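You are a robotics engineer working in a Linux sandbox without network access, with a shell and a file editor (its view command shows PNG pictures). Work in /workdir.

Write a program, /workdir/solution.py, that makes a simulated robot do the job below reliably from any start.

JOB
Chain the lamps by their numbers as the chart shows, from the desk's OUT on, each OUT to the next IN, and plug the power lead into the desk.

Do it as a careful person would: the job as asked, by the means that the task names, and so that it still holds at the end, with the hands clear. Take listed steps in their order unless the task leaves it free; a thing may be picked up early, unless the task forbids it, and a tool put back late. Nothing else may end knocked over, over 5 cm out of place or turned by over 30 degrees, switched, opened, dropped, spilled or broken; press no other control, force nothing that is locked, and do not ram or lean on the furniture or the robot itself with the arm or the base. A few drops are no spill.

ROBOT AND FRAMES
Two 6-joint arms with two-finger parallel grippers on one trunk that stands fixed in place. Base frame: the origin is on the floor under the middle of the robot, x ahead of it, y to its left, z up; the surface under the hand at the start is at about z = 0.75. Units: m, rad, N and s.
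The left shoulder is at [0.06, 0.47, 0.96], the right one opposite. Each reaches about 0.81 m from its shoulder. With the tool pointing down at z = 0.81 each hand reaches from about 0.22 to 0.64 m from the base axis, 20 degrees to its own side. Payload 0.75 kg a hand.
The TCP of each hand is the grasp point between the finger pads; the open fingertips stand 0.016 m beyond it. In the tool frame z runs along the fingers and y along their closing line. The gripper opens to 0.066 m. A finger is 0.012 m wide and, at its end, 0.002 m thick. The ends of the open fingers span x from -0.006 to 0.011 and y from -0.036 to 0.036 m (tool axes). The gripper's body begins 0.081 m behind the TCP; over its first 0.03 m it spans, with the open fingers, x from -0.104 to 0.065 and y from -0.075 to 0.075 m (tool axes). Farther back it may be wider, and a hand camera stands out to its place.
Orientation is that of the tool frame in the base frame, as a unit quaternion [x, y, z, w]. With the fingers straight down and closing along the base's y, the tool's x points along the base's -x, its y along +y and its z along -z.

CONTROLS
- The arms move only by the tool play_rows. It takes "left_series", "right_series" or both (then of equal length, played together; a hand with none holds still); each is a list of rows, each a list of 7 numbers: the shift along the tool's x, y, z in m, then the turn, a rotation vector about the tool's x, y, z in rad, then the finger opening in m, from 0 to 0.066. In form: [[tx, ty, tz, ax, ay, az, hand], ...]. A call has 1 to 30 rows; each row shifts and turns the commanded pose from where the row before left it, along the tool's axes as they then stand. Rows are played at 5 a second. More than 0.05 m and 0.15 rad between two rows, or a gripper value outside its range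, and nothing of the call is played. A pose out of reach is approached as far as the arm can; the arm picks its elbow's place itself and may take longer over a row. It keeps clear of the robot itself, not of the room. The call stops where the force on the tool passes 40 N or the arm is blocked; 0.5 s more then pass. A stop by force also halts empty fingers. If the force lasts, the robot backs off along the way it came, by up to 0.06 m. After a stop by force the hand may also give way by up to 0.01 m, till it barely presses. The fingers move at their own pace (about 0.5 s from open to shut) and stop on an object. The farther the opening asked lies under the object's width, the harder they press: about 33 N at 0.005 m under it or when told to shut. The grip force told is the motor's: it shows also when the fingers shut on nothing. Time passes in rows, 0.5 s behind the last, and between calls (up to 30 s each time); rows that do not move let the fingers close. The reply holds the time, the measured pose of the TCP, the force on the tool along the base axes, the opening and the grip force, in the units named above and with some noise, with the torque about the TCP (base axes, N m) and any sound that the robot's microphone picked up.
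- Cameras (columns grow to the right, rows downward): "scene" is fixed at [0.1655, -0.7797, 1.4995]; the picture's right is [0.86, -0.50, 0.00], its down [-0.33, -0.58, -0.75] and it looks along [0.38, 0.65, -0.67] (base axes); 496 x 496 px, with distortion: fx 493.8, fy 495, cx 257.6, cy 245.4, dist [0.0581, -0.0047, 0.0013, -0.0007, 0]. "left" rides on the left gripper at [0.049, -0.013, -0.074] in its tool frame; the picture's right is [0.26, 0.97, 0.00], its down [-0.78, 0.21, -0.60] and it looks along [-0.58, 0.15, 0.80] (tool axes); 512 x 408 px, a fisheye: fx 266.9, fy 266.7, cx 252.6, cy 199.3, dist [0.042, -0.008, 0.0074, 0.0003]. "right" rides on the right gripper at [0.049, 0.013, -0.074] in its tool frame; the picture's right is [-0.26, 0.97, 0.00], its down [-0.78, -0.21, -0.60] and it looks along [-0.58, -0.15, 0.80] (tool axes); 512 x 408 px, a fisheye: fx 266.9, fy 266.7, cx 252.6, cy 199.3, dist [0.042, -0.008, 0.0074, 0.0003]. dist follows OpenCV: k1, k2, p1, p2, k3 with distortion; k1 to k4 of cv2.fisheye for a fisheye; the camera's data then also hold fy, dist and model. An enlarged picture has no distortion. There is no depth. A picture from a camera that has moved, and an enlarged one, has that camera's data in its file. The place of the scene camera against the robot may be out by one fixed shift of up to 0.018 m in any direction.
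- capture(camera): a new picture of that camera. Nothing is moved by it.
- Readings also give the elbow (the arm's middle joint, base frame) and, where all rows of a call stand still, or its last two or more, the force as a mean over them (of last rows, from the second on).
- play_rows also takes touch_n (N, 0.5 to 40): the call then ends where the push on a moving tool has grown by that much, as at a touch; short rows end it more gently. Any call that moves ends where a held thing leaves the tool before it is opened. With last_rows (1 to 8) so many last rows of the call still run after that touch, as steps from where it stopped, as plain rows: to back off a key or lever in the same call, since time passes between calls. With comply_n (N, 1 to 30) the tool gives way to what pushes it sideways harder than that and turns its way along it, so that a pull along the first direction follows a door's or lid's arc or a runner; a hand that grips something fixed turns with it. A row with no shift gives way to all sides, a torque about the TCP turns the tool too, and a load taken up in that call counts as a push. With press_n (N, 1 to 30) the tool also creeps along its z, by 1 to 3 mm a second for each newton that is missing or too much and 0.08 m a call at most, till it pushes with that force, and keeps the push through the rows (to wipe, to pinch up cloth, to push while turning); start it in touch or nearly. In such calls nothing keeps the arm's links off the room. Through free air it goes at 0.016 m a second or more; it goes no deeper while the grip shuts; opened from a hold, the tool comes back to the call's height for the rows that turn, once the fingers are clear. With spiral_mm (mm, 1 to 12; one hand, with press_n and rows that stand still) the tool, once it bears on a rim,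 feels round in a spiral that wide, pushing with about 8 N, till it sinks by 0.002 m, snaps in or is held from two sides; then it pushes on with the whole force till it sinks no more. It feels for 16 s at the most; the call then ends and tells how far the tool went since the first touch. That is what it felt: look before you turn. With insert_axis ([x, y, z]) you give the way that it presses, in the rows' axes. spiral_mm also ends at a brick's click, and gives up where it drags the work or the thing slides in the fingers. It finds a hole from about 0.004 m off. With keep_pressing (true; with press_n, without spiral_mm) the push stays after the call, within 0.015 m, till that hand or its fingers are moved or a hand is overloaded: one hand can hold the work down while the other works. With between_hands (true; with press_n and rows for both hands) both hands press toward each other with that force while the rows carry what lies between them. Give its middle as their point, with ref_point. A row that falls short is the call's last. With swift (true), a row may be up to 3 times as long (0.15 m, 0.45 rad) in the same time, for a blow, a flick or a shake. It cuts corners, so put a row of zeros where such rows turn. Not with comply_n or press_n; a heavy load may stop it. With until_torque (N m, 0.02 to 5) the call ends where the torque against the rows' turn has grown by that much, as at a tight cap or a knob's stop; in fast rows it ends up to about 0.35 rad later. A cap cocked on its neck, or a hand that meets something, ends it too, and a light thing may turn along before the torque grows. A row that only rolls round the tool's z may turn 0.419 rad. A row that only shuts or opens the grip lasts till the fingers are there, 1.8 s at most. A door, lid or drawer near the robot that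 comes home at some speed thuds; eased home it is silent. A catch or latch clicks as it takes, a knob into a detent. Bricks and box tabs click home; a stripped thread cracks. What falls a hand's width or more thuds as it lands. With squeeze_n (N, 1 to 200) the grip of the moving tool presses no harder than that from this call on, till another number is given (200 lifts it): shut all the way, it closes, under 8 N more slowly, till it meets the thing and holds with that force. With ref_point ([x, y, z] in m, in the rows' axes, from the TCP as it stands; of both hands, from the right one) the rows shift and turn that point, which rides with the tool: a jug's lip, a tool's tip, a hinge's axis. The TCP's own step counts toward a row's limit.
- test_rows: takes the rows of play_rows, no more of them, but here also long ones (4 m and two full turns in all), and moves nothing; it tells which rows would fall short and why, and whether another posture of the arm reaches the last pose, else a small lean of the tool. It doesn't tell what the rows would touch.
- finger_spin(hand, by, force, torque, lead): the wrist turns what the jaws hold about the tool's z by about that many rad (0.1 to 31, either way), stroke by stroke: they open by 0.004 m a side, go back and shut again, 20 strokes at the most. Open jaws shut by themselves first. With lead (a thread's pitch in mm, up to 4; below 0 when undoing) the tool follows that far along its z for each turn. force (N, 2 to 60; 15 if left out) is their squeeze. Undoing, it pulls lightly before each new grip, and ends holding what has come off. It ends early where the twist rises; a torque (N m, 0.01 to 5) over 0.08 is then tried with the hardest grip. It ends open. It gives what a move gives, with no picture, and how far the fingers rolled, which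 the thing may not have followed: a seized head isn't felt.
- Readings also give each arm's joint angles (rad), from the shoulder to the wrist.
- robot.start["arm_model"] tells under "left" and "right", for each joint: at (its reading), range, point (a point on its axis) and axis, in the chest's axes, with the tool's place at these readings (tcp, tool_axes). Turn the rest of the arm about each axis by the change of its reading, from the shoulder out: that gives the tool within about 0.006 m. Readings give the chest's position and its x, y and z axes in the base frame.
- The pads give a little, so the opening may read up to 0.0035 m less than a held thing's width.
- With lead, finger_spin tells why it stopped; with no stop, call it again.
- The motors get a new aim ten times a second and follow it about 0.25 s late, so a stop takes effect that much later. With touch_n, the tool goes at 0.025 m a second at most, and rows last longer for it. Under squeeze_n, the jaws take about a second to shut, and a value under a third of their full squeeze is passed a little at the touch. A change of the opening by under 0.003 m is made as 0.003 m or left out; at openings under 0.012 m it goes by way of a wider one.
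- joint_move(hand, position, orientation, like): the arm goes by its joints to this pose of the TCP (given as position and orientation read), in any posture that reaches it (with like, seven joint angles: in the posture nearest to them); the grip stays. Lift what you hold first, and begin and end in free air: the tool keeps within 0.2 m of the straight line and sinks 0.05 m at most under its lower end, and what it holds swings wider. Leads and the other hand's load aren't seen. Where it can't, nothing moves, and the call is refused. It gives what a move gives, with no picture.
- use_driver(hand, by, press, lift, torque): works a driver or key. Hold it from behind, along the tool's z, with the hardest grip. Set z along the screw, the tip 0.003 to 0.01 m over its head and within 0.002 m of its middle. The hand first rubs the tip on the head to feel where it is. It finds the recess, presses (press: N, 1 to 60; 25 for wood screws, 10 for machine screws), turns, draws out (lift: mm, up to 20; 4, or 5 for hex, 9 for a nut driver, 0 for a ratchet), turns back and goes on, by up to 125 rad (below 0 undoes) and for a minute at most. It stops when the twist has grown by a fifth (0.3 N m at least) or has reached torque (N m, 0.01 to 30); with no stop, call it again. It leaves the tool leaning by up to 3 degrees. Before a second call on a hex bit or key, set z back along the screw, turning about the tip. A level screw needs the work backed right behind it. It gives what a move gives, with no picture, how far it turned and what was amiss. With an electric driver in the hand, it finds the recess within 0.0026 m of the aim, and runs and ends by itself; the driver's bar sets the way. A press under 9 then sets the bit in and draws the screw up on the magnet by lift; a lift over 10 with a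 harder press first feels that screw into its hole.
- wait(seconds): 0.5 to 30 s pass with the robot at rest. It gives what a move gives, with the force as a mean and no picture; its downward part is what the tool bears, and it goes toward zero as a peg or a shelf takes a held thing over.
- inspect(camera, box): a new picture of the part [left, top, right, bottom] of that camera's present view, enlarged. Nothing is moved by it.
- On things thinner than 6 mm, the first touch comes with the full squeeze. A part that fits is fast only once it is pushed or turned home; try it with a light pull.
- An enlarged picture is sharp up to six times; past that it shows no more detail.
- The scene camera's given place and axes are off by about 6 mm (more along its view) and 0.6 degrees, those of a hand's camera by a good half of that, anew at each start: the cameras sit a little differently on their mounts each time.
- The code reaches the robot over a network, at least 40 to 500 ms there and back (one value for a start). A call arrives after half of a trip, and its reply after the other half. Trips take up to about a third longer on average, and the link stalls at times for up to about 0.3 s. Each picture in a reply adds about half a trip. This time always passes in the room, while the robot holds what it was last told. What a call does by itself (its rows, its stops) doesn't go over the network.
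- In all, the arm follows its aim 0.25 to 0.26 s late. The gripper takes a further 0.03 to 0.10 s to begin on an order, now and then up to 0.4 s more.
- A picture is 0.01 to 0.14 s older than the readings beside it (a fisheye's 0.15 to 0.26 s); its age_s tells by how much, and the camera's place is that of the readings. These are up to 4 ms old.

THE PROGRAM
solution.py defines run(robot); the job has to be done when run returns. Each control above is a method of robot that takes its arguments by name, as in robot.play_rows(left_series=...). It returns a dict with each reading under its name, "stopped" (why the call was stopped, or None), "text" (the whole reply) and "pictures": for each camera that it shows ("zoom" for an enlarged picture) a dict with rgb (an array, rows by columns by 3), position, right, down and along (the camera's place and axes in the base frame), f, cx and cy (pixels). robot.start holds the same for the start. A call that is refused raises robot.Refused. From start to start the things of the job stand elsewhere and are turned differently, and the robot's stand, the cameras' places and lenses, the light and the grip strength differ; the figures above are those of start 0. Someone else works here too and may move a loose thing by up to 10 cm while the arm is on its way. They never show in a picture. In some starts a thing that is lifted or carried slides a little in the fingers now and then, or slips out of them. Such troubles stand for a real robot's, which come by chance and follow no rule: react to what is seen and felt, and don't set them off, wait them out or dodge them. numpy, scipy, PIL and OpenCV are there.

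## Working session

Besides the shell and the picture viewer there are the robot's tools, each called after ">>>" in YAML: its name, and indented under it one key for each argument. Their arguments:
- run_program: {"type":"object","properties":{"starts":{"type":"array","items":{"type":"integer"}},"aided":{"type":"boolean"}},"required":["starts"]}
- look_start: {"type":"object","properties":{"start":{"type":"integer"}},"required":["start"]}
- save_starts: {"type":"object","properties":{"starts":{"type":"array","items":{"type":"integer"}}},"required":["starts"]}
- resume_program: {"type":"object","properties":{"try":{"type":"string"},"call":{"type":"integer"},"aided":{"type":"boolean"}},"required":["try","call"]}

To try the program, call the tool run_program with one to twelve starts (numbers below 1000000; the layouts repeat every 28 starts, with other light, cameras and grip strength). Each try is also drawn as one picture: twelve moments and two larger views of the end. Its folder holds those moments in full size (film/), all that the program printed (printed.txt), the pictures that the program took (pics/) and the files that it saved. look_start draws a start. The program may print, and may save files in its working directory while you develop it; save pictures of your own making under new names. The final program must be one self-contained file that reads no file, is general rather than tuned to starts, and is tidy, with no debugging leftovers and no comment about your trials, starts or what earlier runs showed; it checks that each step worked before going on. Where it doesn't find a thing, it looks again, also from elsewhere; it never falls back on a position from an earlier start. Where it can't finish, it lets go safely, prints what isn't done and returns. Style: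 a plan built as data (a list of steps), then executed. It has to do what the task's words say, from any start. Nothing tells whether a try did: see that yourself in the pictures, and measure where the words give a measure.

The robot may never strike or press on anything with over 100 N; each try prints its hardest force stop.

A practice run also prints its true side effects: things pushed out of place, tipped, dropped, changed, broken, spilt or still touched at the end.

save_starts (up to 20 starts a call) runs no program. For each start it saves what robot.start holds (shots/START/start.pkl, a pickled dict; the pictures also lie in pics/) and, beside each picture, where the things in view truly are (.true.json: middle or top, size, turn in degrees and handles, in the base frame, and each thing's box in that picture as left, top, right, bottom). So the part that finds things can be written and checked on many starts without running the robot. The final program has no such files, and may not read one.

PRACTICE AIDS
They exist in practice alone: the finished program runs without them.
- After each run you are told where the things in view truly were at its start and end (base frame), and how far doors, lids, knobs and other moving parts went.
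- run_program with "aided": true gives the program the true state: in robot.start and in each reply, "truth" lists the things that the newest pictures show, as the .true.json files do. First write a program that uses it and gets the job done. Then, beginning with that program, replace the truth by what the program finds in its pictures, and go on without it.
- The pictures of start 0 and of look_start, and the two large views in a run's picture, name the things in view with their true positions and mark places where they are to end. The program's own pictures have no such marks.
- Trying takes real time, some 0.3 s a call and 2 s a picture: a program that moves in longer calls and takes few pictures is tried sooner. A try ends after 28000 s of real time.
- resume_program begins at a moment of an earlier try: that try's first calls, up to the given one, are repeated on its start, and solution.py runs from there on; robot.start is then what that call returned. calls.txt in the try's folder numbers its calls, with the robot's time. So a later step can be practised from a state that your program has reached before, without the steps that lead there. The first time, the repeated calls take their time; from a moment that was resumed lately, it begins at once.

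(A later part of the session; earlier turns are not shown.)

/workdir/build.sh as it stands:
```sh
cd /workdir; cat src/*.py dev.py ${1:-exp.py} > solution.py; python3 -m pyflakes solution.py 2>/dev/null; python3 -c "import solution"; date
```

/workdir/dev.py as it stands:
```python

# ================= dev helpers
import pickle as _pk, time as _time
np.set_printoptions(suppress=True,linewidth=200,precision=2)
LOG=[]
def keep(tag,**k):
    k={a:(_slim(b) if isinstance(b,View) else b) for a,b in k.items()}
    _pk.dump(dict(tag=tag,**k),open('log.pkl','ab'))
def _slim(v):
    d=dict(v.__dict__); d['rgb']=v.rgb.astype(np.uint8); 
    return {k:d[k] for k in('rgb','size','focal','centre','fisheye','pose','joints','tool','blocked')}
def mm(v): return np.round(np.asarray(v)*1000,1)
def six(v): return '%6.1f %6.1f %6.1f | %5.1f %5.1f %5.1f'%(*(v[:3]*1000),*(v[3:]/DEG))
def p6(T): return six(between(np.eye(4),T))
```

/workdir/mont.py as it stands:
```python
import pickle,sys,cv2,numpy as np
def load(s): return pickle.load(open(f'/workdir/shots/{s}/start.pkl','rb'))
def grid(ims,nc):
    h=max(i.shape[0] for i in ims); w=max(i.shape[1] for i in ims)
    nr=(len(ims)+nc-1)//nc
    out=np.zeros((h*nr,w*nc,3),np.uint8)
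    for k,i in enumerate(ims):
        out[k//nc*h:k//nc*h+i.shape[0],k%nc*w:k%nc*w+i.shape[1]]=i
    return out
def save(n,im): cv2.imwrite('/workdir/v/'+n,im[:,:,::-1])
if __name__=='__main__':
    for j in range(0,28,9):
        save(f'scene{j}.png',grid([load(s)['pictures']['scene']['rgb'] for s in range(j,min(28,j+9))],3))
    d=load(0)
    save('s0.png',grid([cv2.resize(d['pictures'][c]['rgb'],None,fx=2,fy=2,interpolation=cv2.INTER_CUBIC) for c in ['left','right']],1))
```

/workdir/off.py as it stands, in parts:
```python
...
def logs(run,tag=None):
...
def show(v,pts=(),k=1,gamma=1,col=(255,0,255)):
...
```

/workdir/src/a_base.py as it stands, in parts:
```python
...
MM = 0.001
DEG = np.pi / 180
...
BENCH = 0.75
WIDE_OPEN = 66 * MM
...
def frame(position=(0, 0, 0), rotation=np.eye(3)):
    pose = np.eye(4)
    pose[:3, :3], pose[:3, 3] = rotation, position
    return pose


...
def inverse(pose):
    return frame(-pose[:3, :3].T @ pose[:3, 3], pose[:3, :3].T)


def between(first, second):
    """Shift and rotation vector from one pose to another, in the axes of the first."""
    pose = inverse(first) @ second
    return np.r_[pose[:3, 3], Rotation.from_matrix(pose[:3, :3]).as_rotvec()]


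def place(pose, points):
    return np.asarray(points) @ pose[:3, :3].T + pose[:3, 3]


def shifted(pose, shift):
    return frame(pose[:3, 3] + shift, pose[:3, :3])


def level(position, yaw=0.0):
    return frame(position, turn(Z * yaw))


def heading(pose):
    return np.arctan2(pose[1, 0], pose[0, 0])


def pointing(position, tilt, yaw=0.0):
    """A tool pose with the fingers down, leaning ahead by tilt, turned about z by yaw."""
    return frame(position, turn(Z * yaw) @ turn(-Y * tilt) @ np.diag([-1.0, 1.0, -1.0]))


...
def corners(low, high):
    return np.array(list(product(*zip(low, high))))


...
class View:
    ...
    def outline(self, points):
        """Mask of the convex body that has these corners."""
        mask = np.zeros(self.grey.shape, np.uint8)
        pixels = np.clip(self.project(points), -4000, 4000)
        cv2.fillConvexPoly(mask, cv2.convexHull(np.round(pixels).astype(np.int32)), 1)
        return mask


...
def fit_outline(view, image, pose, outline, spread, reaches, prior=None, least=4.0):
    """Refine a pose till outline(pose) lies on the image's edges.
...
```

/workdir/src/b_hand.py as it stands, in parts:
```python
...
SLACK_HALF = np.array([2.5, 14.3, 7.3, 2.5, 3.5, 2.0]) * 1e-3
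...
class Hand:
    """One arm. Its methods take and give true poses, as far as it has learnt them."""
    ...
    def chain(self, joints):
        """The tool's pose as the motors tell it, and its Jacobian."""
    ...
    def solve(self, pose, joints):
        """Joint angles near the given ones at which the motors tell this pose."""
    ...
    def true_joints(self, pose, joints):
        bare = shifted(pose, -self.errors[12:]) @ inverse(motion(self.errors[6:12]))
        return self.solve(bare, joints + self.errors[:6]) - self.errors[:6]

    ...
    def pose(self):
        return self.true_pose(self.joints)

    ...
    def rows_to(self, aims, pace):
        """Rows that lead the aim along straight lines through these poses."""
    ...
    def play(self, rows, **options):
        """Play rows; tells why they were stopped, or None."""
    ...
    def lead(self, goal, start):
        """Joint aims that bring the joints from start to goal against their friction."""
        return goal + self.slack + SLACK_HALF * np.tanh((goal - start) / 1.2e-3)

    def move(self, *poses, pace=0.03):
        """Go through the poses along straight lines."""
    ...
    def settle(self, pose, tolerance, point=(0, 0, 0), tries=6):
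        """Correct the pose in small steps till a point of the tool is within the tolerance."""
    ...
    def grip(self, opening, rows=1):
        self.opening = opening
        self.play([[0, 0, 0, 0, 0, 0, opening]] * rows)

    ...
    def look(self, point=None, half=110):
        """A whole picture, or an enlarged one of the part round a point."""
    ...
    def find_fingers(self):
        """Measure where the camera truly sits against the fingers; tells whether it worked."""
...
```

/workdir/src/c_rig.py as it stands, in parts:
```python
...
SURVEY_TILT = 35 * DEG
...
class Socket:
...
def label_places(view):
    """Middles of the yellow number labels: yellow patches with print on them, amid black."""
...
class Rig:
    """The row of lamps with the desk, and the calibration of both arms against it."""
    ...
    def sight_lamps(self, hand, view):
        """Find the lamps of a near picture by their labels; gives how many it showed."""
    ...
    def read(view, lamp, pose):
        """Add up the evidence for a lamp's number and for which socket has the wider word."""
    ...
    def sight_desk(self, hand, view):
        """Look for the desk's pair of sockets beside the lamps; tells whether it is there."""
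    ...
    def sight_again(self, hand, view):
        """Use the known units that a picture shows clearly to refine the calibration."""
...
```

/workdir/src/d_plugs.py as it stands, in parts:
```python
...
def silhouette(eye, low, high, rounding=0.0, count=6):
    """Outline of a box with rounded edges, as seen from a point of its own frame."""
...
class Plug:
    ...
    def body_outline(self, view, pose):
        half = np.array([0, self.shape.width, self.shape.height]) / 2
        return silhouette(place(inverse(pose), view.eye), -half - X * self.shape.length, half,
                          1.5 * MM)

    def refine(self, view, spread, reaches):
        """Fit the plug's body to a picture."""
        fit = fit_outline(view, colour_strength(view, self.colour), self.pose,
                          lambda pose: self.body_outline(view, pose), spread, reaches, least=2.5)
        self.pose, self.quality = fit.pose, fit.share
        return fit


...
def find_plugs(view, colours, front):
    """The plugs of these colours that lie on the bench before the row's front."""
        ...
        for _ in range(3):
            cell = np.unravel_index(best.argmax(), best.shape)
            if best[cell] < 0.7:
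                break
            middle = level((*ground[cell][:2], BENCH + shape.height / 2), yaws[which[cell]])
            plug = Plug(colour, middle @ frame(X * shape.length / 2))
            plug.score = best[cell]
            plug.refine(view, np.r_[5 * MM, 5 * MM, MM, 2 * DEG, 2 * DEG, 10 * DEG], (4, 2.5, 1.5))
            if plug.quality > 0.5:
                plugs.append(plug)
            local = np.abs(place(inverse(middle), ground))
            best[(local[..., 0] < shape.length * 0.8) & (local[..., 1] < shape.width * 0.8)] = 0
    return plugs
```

View /workdir/v/a.png

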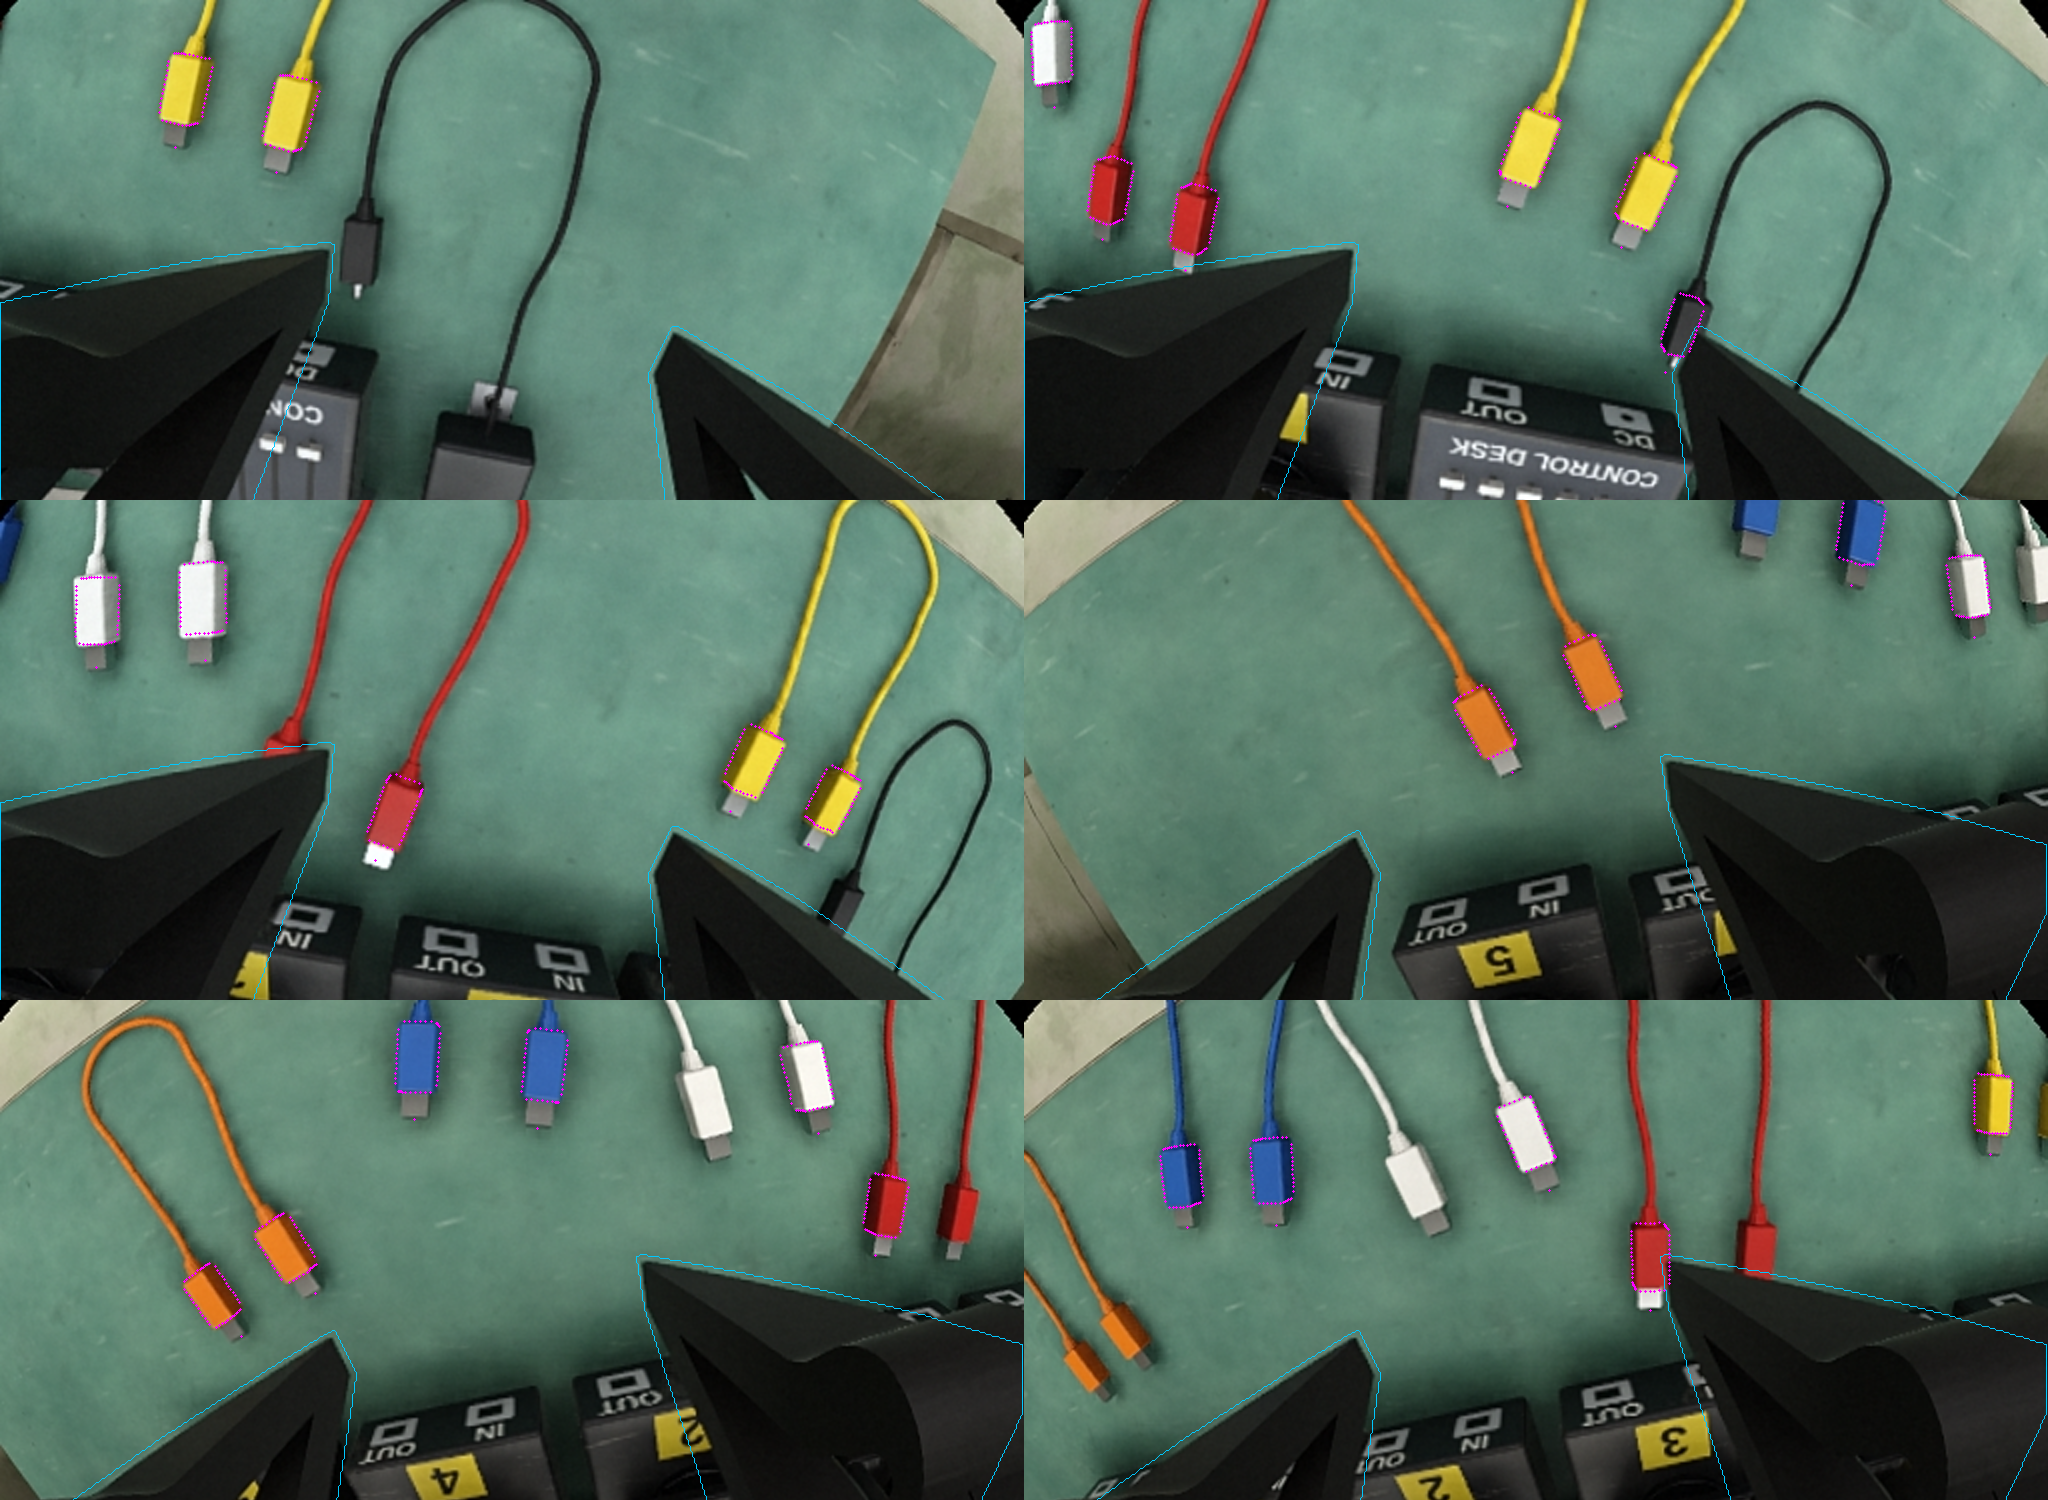

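```bash
cd /workdir && sed -i 's/^POWER_PLUG = .*/POWER_PLUG = Shape(*np.array([32, 17, 15, 9, 5.5, 5.5]) * MM)/; s/if plug.quality > 0.5:/if plug.quality > 0.3:/' src/d_plugs.py && sed -i '/edges\[:, 6:9\] \*= 1/d' src/b_hand.py && cat > exp.py <<'EOF'
DIGITS=np.zeros((5,108))
def survey(robot):
    hands=[Hand(robot,n) for n in('left','right')]; rig=Rig(hands)
    for h in hands: h.move(pointing((.30,.40*h.side,1.0),0))
    for h in hands:
        h.move(pointing((.27,.16*h.side,.95),0))
        print('fingers',h.find_fingers(),six(between(h.given_mount,h.mount)))
        h.move(pointing((.36,.12*h.side,1.02),30*DEG))
        v=h.look(); L=label_places(v)
        x=np.median([l[0] for l in L])-.02
        for y in ([.08,.0] if h.side>0 else [-.06,-.22,-.40]):
            h.move(pointing((x-.07,y,.89),SURVEY_TILT)); v=h.look(); n=rig.sight_lamps(h,v); keep('near',view=v,hand=h.name,errors=h.errors,mount=h.mount)
        if h.side>0:
            y=max(u.pose[1,3] for u in rig.units)+.13
            h.move(pointing((x-.07,y,.89),SURVEY_TILT)); v=h.look(); print('desk',rig.sight_desk(h,v))
            h.move(pointing((rig.front-.09,y-.05,.93),-5*DEG)); v=h.look(); rig.sight_again(h,v)
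        h.move(pointing((.30,.40*h.side,1.0),0))
    rig.units.sort(key=lambda u:-u.pose[1,3])
    for u in rig.units: print(u.is_desk,p6(u.pose))
    return hands,rig
GRASP=pointing((-18*MM,0,12.5*MM),30*DEG)
def say(h,t=''):
    r=h.reply; print(t,'t=%.1f'%r['clock'],'pose',p6(h.pose@inverse(pointing((0,0,0),30*DEG))),'F',h.force,'gap',mm(h.gap),r['stopped'])
def one(h,rig,colour,sock,pick):
    h.opening=WIDE_OPEN
    h.move(pointing((rig.front-.07,sock.pose[1,3],.93),0*DEG)); v=h.look(); rig.sight_again(h,v); keep('over',view=v)
    P=find_plugs(v,[colour],rig.front-.035); print([(p.colour,p6(p.pose)) for p in P])
    P=[p for p in P if p.pose[0,3]<rig.front-.01]
    p=pick(P,key=lambda p:p.pose[1,3])
    flat=lambda p: level((*p.pose[:2,3],BENCH+7.5*MM),heading(p.pose))
    h.opening=34*MM
    h.move(shifted(flat(p)@GRASP,Z*.07),flat(p)@frame((-.012,0,.03))@GRASP)
    v=h.look(p.middle,half=90); old=p.pose
    f=p.refine(v,np.r_[4*MM,4*MM,2*MM,2*DEG,2*DEG,6*DEG],(4,2.5,1.5,1)); print('hover',p6(p.pose),p.quality,six(between(old,p.pose))); keep('hover',view=v,plug=p.pose,colour=colour)
    g=level(p.pose[:3,3],heading(p.pose))@GRASP
    h.move(shifted(g,Z*.012),g,pace=.01); say(h,'down'); print('   miss',six(between(g,h.pose)))
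    v=h.look(p.middle,half=90); f=p.refine(v,np.r_[2*MM,2*MM,2*MM,2*DEG,2*DEG,3*DEG],(2.5,1.5,1)); print('at',p6(p.pose),p.quality); keep('at',view=v,plug=p.pose,colour=colour)
    h.grip(0.0); say(h,'shut')
    held=inverse(h.pose)@p.pose
    h.move(shifted(h.pose,Z*.025),pace=.015); say(h,'lift')
    v=h.look(place(h.pose@held,-X*.008),half=70); p.pose=v.tool@held
    f=p.refine(v,np.r_[2*MM,2*MM,2*MM,3*DEG,3*DEG,3*DEG],(3,2,1.2,.8)); print('held',six(between(inverse(GRASP),inverse(v.tool)@p.pose)),p.quality); keep('held',view=v,plug=p.pose,colour=colour)
    held=inverse(v.tool)@p.pose
    at=lambda d,z=0: sock.pose@frame((-13*MM-d,0,z))@inverse(held)
    h.move(at(.05,.01),at(.028)); say(h,'pre')
    v=h.look(place(sock.pose,-X*.01),half=100); p.pose=v.tool@held
    f=p.refine(v,np.r_[1*MM,1*MM,1*MM,2*DEG,2*DEG,2*DEG],(2,1.2,.8)); print('held',six(between(inverse(GRASP),inverse(v.tool)@p.pose)),p.quality)
    held=inverse(v.tool)@p.pose
    v.blocked|=v.outline(place(p.pose,corners((-.033,-.0095,-.0085),(.001,.0095,.0085))))|v.outline(place(p.pose,corners((0,-.007,-.005),(.014,.007,.005))))
    f=fit_outline(v,v.grey,sock.unit.pose,lambda _:np.vstack([s.outline(8) for s in sock.unit.sockets if not s.lead]),[3*MM]*3+[.7*DEG]*3,(3,2,1.2,.8))
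    print('socket',six(between(sock.unit.pose,f.pose)),f.share,f.visible.mean()); keep('pre',view=v,plug=p.pose,unit=f.pose,colour=colour,offset=sock.offset)
    S=f.pose@frame(sock.centre)
    at=lambda d,z=0: S@frame((-13*MM-d,0,z))@inverse(held)
    h.move(at(.012),at(.004),pace=.008); print('  tip',p6(inverse(S)@h.pose@held))
    print(h.settle(at(.003),np.array([2,.5,.5])*MM,place(held,X*.013))); print('  tip',p6(inverse(S)@h.pose@held)); say(h,'near')
    v=h.look(place(sock.pose,-X*.01),half=80); keep('tip',view=v,plug=v.tool@held,unit=f.pose,colour=colour,offset=sock.offset)
    h.play([[0,0,0,0,0,0,0.0]]*3,press_n=20,spiral_mm=3,insert_axis=[float(a) for a in held[:3,0]])
    print(h.reply['text']); print([k for k in h.reply]); print('  tip',p6(inverse(S)@h.pose@held))
    v=h.look(place(sock.pose,-X*.01),half=80); keep('in',view=v,plug=v.tool@held,unit=f.pose,colour=colour,offset=sock.offset)
    h.grip(0.0,2); say(h,'still'); print('  tip',p6(inverse(S)@h.pose@held))
    h.grip(32*MM); say(h,'open'); print('  tip',p6(inverse(S)@h.pose@held))
    h.aim=h.chain(h.joints)[0]
    h.move(shifted(h.pose,(-.015,0,.04)),pace=.015); say(h,'away'); print(six(between(h.pose,S@frame((-.015,0,.04))@inverse(held))))
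    v=h.look(place(sock.pose,-X*.01),half=100); keep('after',view=v,unit=f.pose,colour=colour,offset=sock.offset)
    sock.lead=colour
def run(robot):
    hands,rig=survey(robot)
    L,R=hands
    one(L,rig,'yellow',rig.units[0].sockets[1],max)
    one(L,rig,'yellow',rig.units[1].sockets[0],min)
    L.move(pointing((rig.front-.07,.1,.93),0*DEG)); keep('end',view=L.look())
EOF
sh build.sh
```

```text
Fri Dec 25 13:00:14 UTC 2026
```

>>> run_program:
  starts: [0]

```text
start 0: the program ran to its end; ended at 122 s after 78 calls; force stops 1, the hardest at 40 N; side effects: none; picture: runs/011_start0/film.png
truly, at the start (base frame, m): yellow lead middle [0.295, 0.181, 0.753]; yellow plug middle [0.401, 0.199, 0.757], turned -96.0 degrees; yellow plug middle [0.395, 0.143, 0.757], turned -96.0 degrees; red lead middle [0.35, -0.025, 0.753]; red plug middle [0.457, -0.016, 0.757], turned -101.0 degrees; red plug middle [0.447, -0.071, 0.757], turned -101.0 degrees; white lead middle [0.276, -0.152, 0.753]; white plug middle [0.375, -0.113, 0.757], turned -83.0 degrees; white plug middle [0.382, -0.168, 0.757], turned -83.0 degrees; blue lead middle [0.244, -0.232, 0.753]; blue plug middle [0.351, -0.24, 0.757], turned -110.0 degrees; blue plug middle [0.332, -0.293, 0.757], turned -110.0 degrees; orange lead middle [0.303, -0.431, 0.753]; orange plug middle [0.399, -0.384, 0.757], turned -79.0 degrees; orange plug middle [0.41, -0.439, 0.757], turned -79.0 degrees; power lead middle [0.402, 0.298, 0.755]
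truly, at the end (base frame, m): yellow lead middle [0.385, 0.107, 0.758]; yellow plug middle [0.479, 0.145, 0.757], turned -91.0 degrees; yellow plug middle [0.496, 0.077, 0.774], turned -90.0 degrees; red lead middle [0.35, -0.025, 0.753]; red plug middle [0.457, -0.016, 0.757], turned -101.0 degrees; red plug middle [0.447, -0.071, 0.757], turned -101.0 degrees; white lead middle [0.276, -0.152, 0.753]; white plug middle [0.375, -0.113, 0.757], turned -83.0 degrees; white plug middle [0.382, -0.168, 0.757], turned -83.0 degrees; blue lead middle [0.244, -0.232, 0.753]; blue plug middle [0.351, -0.24, 0.757], turned -110.0 degrees; blue plug middle [0.332, -0.293, 0.757], turned -110.0 degrees; orange lead middle [0.303, -0.431, 0.753]; orange plug middle [0.399, -0.384, 0.757], turned -79.0 degrees; orange plug middle [0.41, -0.439, 0.757], turned -79.0 degrees; power lead middle [0.402, 0.298, 0.755]
9   2.1  -1.2 0.9090909090909091
socket    1.1    1.0    0.3 |  -0.1  -0.1   0.0 1.0 0.3359375
  tip  -13.1   -5.5   12.7 |  -1.7  -1.2  -0.3
False
  tip  -15.4    0.9    0.7 |  -0.1  -0.1   0.0
near t=104.2 pose  466.6   80.7  795.4 |  -1.1  -2.3   1.4 F [-6.1  7.6  1.9] gap 15.8 None
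clock: 115.5
left_position: [0.492, 0.0722, 0.7926]
left_orientation: [0.017, 0.979, 0.012, 0.204]
left_contact_force: [4.9, -8.1, 2.7]
left_mean force: [-17.92, 10.58, 5.17]
left_wrist_torque: [0.22, 0.01, 0.08]
left_finger_gap: 0.0158
left_finger_force: 33.0
left_joint angles: [0.85, 0.859, 0.0, 1.18, -0.415, 0.88, 1.047]
left_elbow: [0.2349, 0.2699, 1.111]
right_position: [0.3043, -0.3969, 1.0058]
right_orientation: [0.038, 0.998, 0.041, 0.023]
right_contact_force: [0.9, 0.6, -0.2]
right_mean force: [0.35, 0.08, -0.01]
right_wrist_torque: [-0.03, 0.02, 0.01]
right_finger_gap: 0.066
right_finger_force: 0.0
right_joint angles: [0.241, -0.372, 0.0, 2.131, 0.068, 1.314, 0.3]
right_elbow: [0.0082, -0.4832, 1.2611]
left joints allow a turn about the tool's z of: [4.014, -1.92]
the left tool went since the first touch: [0.0157, -0.0013, 0.0003]
chest position: [-0.0003, 0.0001, 0.96]
chest axes: [[1.0, 0.0, 0.0002], [0.0, 1.0, 0.0], [-0.0002, 0.0, 1.0]]
heard: snap
stops so far: 1, the hardest at 40 N
stopped in row 3 (left hand): the force on the tool passed its limit at 40 N (the readings are from after the stop); the commanded pose is now the measured one
['stopped', 'text', 'clock', 'left_position', 'left_orientation', 'left_contact_force', 'left_mean force', 'left_wrist_torque', 'left_finger_gap', 'left_finger_force', 'left_joint angles', 'left_elbow', 'right_position', 'right_orientation', 'right_contact_force', 'right_mean force', 'right_wrist_torque', 'right_finger_gap', 'right_finger_force', 'right_joint angles', 'right_elbow', "left joints allow a turn about the tool's z of", 'the left tool went since the first touch', 'chest position', 'chest axes', 'heard', 'stops so far', 'stopped in row 3 (left hand)', 'pictures']
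  tip    2.6   -1.0   -1.7 |   4.7   9.2  -0.6
still t=117.0 pose  488.1   77.2  795.1 |   3.8   7.0   0.8 F [ 4.6 -5.5  1.4] gap 15.8 None
  tip    2.6   -1.0   -1.6 |   4.7   9.2  -0.6
open t=118.0 pose  488.1   77.2  795.1 |   3.8   7.0   0.8 F [ 4.1 -5.3 -0.3] gap 31.8 None
  tip    2.6   -1.0   -1.6 |   4.7   9.2  -0.6
away t=119.4 pose  468.8   82.5  824.0 |   5.2   7.9   1.1 F [ 8.3 -9.5 -4.2] gap 31.8 None
  -2.4   -1.7  -10.8 |   5.3 -10.0  -3.4
```

```bash
cd /workdir && grep -v '^right_\|^chest\|elbow' runs/011_start0/printed.txt | head -70; cat > t5.py <<'EOF'
from off import *
run=sys.argv[1]
L=logs(run,'hover,at,held,pre,tip,in,after')
ims=[]
for e in L:
    v=e['view']; pts=[]
    if 'plug' in e:
        p=Plug(e['colour'],e['plug']); s=p.shape
        pts.append(place(p.pose,np.vstack([p.body_outline(v,p.pose)[:,:3],silhouette(place(inverse(p.pose),v.eye),(0,-s.tip_width/2,-s.tip_height/2),(s.tip_length,s.tip_width/2,s.tip_height/2))[:,:3]])))
    if 'unit' in e:
        pts.append(place(e['unit'],Socket(None,e['offset']).outline()[:,:3]))
    im=show(v,pts,gamma=.8); cv2.putText(im,e['tag'],(5,20),0,.7,(255,255,255),2); ims.append(im)
save('a.png',grid(ims,4))
EOF
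python3 t5.py 011_start0
```

```text
fingers True    1.6   -0.7    2.5 |   0.1  -0.0  -0.1
desk True
fingers True    2.4    0.2   -8.9 |   0.1   0.0   0.3
True  494.9  190.4  750.0 |   0.0   0.0   0.3
False  495.4   50.5  750.0 |   0.0   0.0   0.1
False  495.6  -77.3  750.0 |   0.0   0.0   0.1
False  495.8 -205.1  750.0 |   0.0   0.0   0.0
False  483.4 -461.6  750.0 |   0.0   0.0   0.4
[('yellow', ' 394.4  141.2  758.3 |   1.0   2.3  -7.4'), ('yellow', ' 400.2  198.5  758.2 |  -0.7   2.5  -4.5')]
hover  400.8  200.0  757.2 |  -0.1   1.1  -5.5 0.9375    0.5    1.6   -1.0 |   0.7  -1.4  -0.9
down t=46.6 pose  380.3  203.7  769.6 |  -0.1   0.3  -5.4 F [-4.   5.1  4.8] gap 34.0 None
   miss    2.4    1.7   -1.3 |   0.1   0.3  -0.1
at  401.9  200.2  757.5 |   0.7   0.5  -5.4 1.0
shut t=48.4 pose  381.2  203.8  769.8 |  -0.1   0.3  -5.5 F [-2.3  3.2  4.3] gap 15.8 None
lift t=49.8 pose  380.9  201.1  796.5 |  -0.6   0.6  -5.7 F [ 2.8 -3.5 -6.1] gap 15.8 None
held    3.1    0.7    0.7 |   0.2   0.6   1.2 0.9444444444444444
pre t=51.6 pose  431.8  156.0  785.8 |  -0.4  -0.1  -0.9 F [-4.8  6.3  2.1] gap 15.8 None
held    3.3    1.0    0.6 |   0.5   0.5   1.7 0.9411764705882353
socket    2.0    1.6    0.3 |  -0.1   0.1   0.0 1.0 0.2
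  tip  -18.1   -1.4    0.6 |  -0.3   0.2  -0.2
False
  tip  -16.5    0.4   -0.6 |  -0.0   0.2  -0.2
near t=59.9 pose  459.2  157.2  785.2 |  -0.6  -0.2  -1.5 F [ 2.6 -2.5 -5.2] gap 15.8 None
clock: 78.5
left_position: [0.4665, 0.1472, 0.7881]
left_orientation: [0.043, 0.966, -0.026, 0.254]
left_contact_force: [-14.3, 0.8, -2.6]
left_mean force: [-14.83, 2.73, -0.63]
left_wrist_torque: [-0.19, 0.24, -0.1]
left_finger_gap: 0.0158
left_finger_force: 32.8
left_joint angles: [0.784, 0.614, 0.0, 1.728, -0.702, 0.473, 1.274]
left joints allow a turn about the tool's z of: [4.363, -1.745]
the left tool went since the first touch: [0.0003, -0.0014, -0.0001]
  tip  -12.0   -5.9    3.7 |   0.8   1.4  -2.4
still t=80.2 pose  464.0  151.9  789.9 |   0.5   1.0  -4.1 F [-13.7   3.3  -1.9] gap 15.8 None
  tip  -11.9   -5.6    3.7 |   1.2   1.4  -2.7
open t=81.4 pose  485.0  174.4  792.7 |   0.7   0.3  -1.2 F [-1.1  1.4 -1.4] gap 31.8 None
  tip    9.3   17.8    6.9 |   1.3   0.6   0.2
away t=83.0 pose  474.1  172.1  841.8 |  -0.9  -1.3  -1.5 F [ 7.4 -5.7 -4.1] gap 31.8 None
  19.7  -15.4    7.2 |  -0.4   0.9  -0.0
[('yellow', ' 437.3  120.1  757.7 |  -1.8  -0.3  -3.7')]
hover  437.5  121.8  756.8 |  -0.7   1.2  -3.3 0.8958333333333334    0.1    1.8   -0.8 |   1.1   1.5   0.5
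down t=90.7 pose  424.6  119.9  778.8 |  -1.5  -1.4  -3.6 F [-2.8  3.8  3.3] gap 33.8 None
   miss   -9.3   -2.6   -5.6 |   1.4  -1.4  -0.5
at  438.5  121.7  757.6 |  -0.2   0.2  -3.5 0.9375
shut t=92.3 pose  425.0  119.5  778.8 |  -1.5  -1.3  -3.8 F [-5.1  5.4  3.2] gap 15.8 None
lift t=93.9 pose  429.1  113.0  815.8 |  -3.4  -2.9  -4.4 F [ 3.8 -5.6 -4.5] gap 15.8 None
held   -4.6    0.1   -9.0 |   1.2   2.1  -1.0 0.9090909090909091
pre t=95.8 pose  446.4   75.7  807.6 |  -2.9  -3.4   0.7 F [-5.4  8.3  2.1] gap 15.8 None
held   -4.7   -0.0   -8.9 |   0.9   2.1  -1.2 0.9090909090909091
socket    1.1    1.0    0.3 |  -0.1  -0.1   0.0 1.0 0.3359375
  tip  -13.1   -5.5   12.7 |  -1.7  -1.2  -0.3
False
  tip  -15.4    0.9    0.7 |  -0.1  -0.1   0.0
near t=104.2 pose  466.6   80.7  795.4 |  -1.1  -2.3   1.4 F [-6.1  7.6  1.9] gap 15.8 None
clock: 115.5
left_position: [0.492, 0.0722, 0.7926]
left_orientation: [0.017, 0.979, 0.012, 0.204]
left_contact_force: [4.9, -8.1, 2.7]
left_mean force: [-17.92, 10.58, 5.17]
left_wrist_torque: [0.22, 0.01, 0.08]
left_finger_gap: 0.0158
left_finger_force: 33.0
left_joint angles: [0.85, 0.859, 0.0, 1.18, -0.415, 0.88, 1.047]
left joints allow a turn about the tool's z of: [4.014, -1.92]
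the left tool went since the first touch: [0.0157, -0.0013, 0.0003]
heard: snap
stops so far: 1, the hardest at 40 N
stopped in row 3 (left hand): the force on the tool passed its limit at 40 N (the readings are from after the stop); the commanded pose is now the measured one
```

View /workdir/v/a.png

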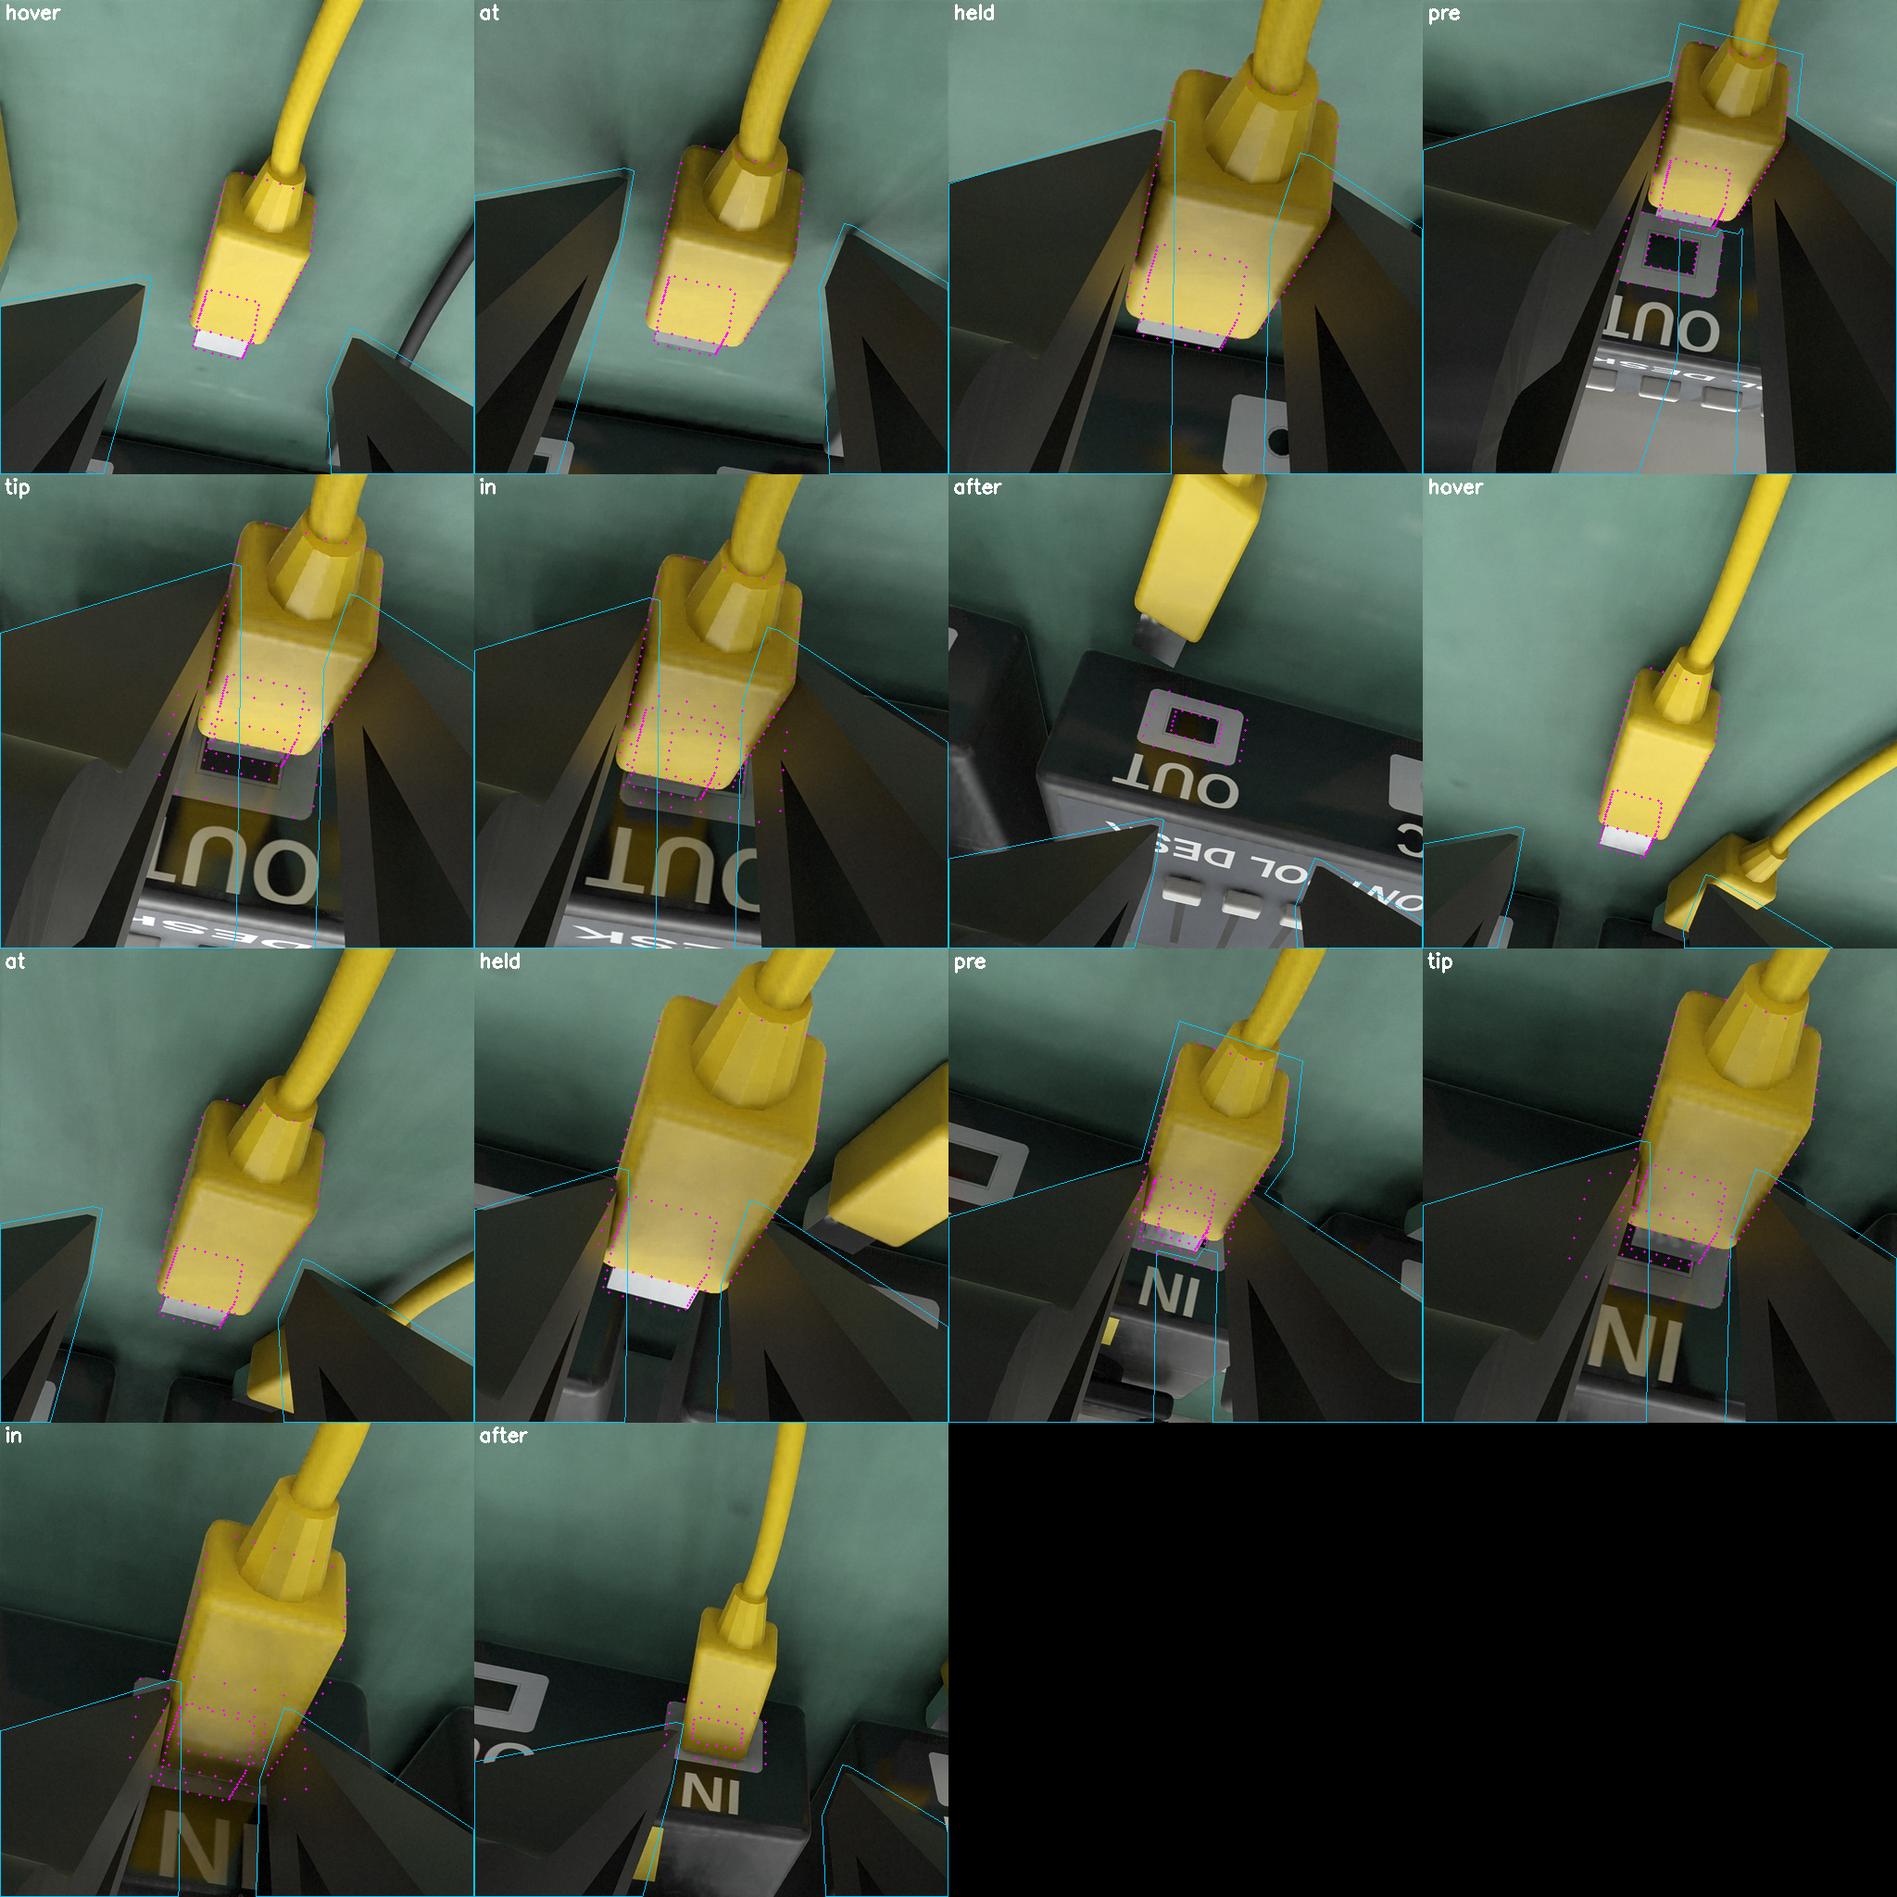

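```bash
cd /workdir && python3 - <<'EOF'
s=open('dev.py').read()
s+='''
_play=Hand.play
def _logged(self,rows,**o):
    aim=self.aim; q0=self.joints.copy(); r=_play(self,rows,**o); R=self.reply
    keep('call',hand=self.name,aim=self.solve(aim,self.joints),q=self.joints.copy(),q0=q0,F=np.array(R[self.name+'_contact_force']),T=np.array(R[self.name+'_wrist_torque']),J=self.chain(self.joints)[1],stopped=r,heard=R.get('heard'),clock=R['clock'],n=len(rows),gap=self.gap,mean=R.get(self.name+'_mean force'))
    if r or R.get('heard'): print('   !!',r,R.get('heard'))
    return r
Hand.play=_logged
'''
open('dev.py','w').write(s)
s=open('exp.py').read()
a=s.index("    h.move(at(.012),at(.004),pace=.008)"); b=s.index("    h.grip(32*MM)")
new='''    K=np.array([43,265,227,10,37,10.4])
    def tip(t): print('  %-8s'%t,p6(inverse(S)@h.pose@held),h.force, 'lag',mm(h.solve(h.aim,h.joints)-h.joints))
    def glide(d,learn=True):
        start,goal=h.joints,h.true_joints(at(d),h.joints)
        aim=h.lead(goal,start)
        h.play(h.rows_to([h.chain(aim)[0]],.004))
        moved=h.joints-start
        if learn: h.slack+=np.where(np.abs(moved)>1e-3,(aim-h.joints)-(h.slack+SLACK_HALF*np.sign(moved)),0)
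        tip('glide%d'%(d/MM)); print('        moved',mm(moved),'miss',mm(goal-h.joints))
    for d in (.018,.012,.007,.003): glide(d)
    v=h.look(place(sock.pose,-X*.01),half=80); keep('tip',view=v,plug=v.tool@held,unit=f.pose,colour=colour,offset=sock.offset)
    for d in (-.001,-.004,-.007): glide(d,False)
    if (inverse(S)@h.pose@held)[0,3]>-.0105:
      for force in (3,6,10,14,18,22,26):
        d=-(inverse(S)@h.pose@held)[0,3]-.013-.002
        goal=h.true_joints(at(d),h.joints); J=h.chain(goal)[1]
        Fv=S[:3,0]*force; w=np.r_[Fv,np.cross(at(d)[:3,:3]@held[:3,3],Fv)]
        aim=h.lead(goal,h.true_joints(at(d+.01),h.joints))+J.T@w/K
        st=h.play(h.rows_to([h.chain(aim)[0]],.004)); tip('push%d'%force)
        if st or h.reply.get('heard'): break
    v=h.look(place(sock.pose,-X*.01),half=80); keep('in',view=v,plug=v.tool@held,unit=f.pose,colour=colour,offset=sock.offset)
    h.play(h.rows_to([h.chain(h.joints+h.slack)[0]],.006)); tip('relax')
    h.play(h.rows_to([h.chain(h.joints+h.slack)[0]],.006)); tip('relax')
'''
s=s[:a]+new+s[b:]
s=s.replace("    h.aim=h.chain(h.joints)[0]\n","")
s=s.replace("    L.move(pointing((rig.front-.07,.1,.93),0*DEG)); keep('end',view=L.look())","""    L.opening=WIDE_OPEN; L.move(pointing((rig.front-.07,.1,.93),0*DEG)); keep('end',view=L.look())
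    L.move(pointing((.30,.40,1.0),0))
    one(R,rig,'red',rig.units[1].sockets[1],max)
    one(R,rig,'red',rig.units[3].sockets[0],min)
    R.opening=WIDE_OPEN; R.move(pointing((rig.front-.07,-.1,.93),0*DEG)); keep('end',view=R.look())""")
s=s.replace("h.move(pointing((rig.front-.07,sock.pose[1,3],.93),0*DEG))","h.move(pointing((rig.front-.07,sock.pose[1,3] if colour=='yellow' else -.06,.93),0*DEG))")
open('exp.py','w').write(s)
EOF
sh build.sh
```

```text
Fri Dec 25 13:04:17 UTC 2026
```

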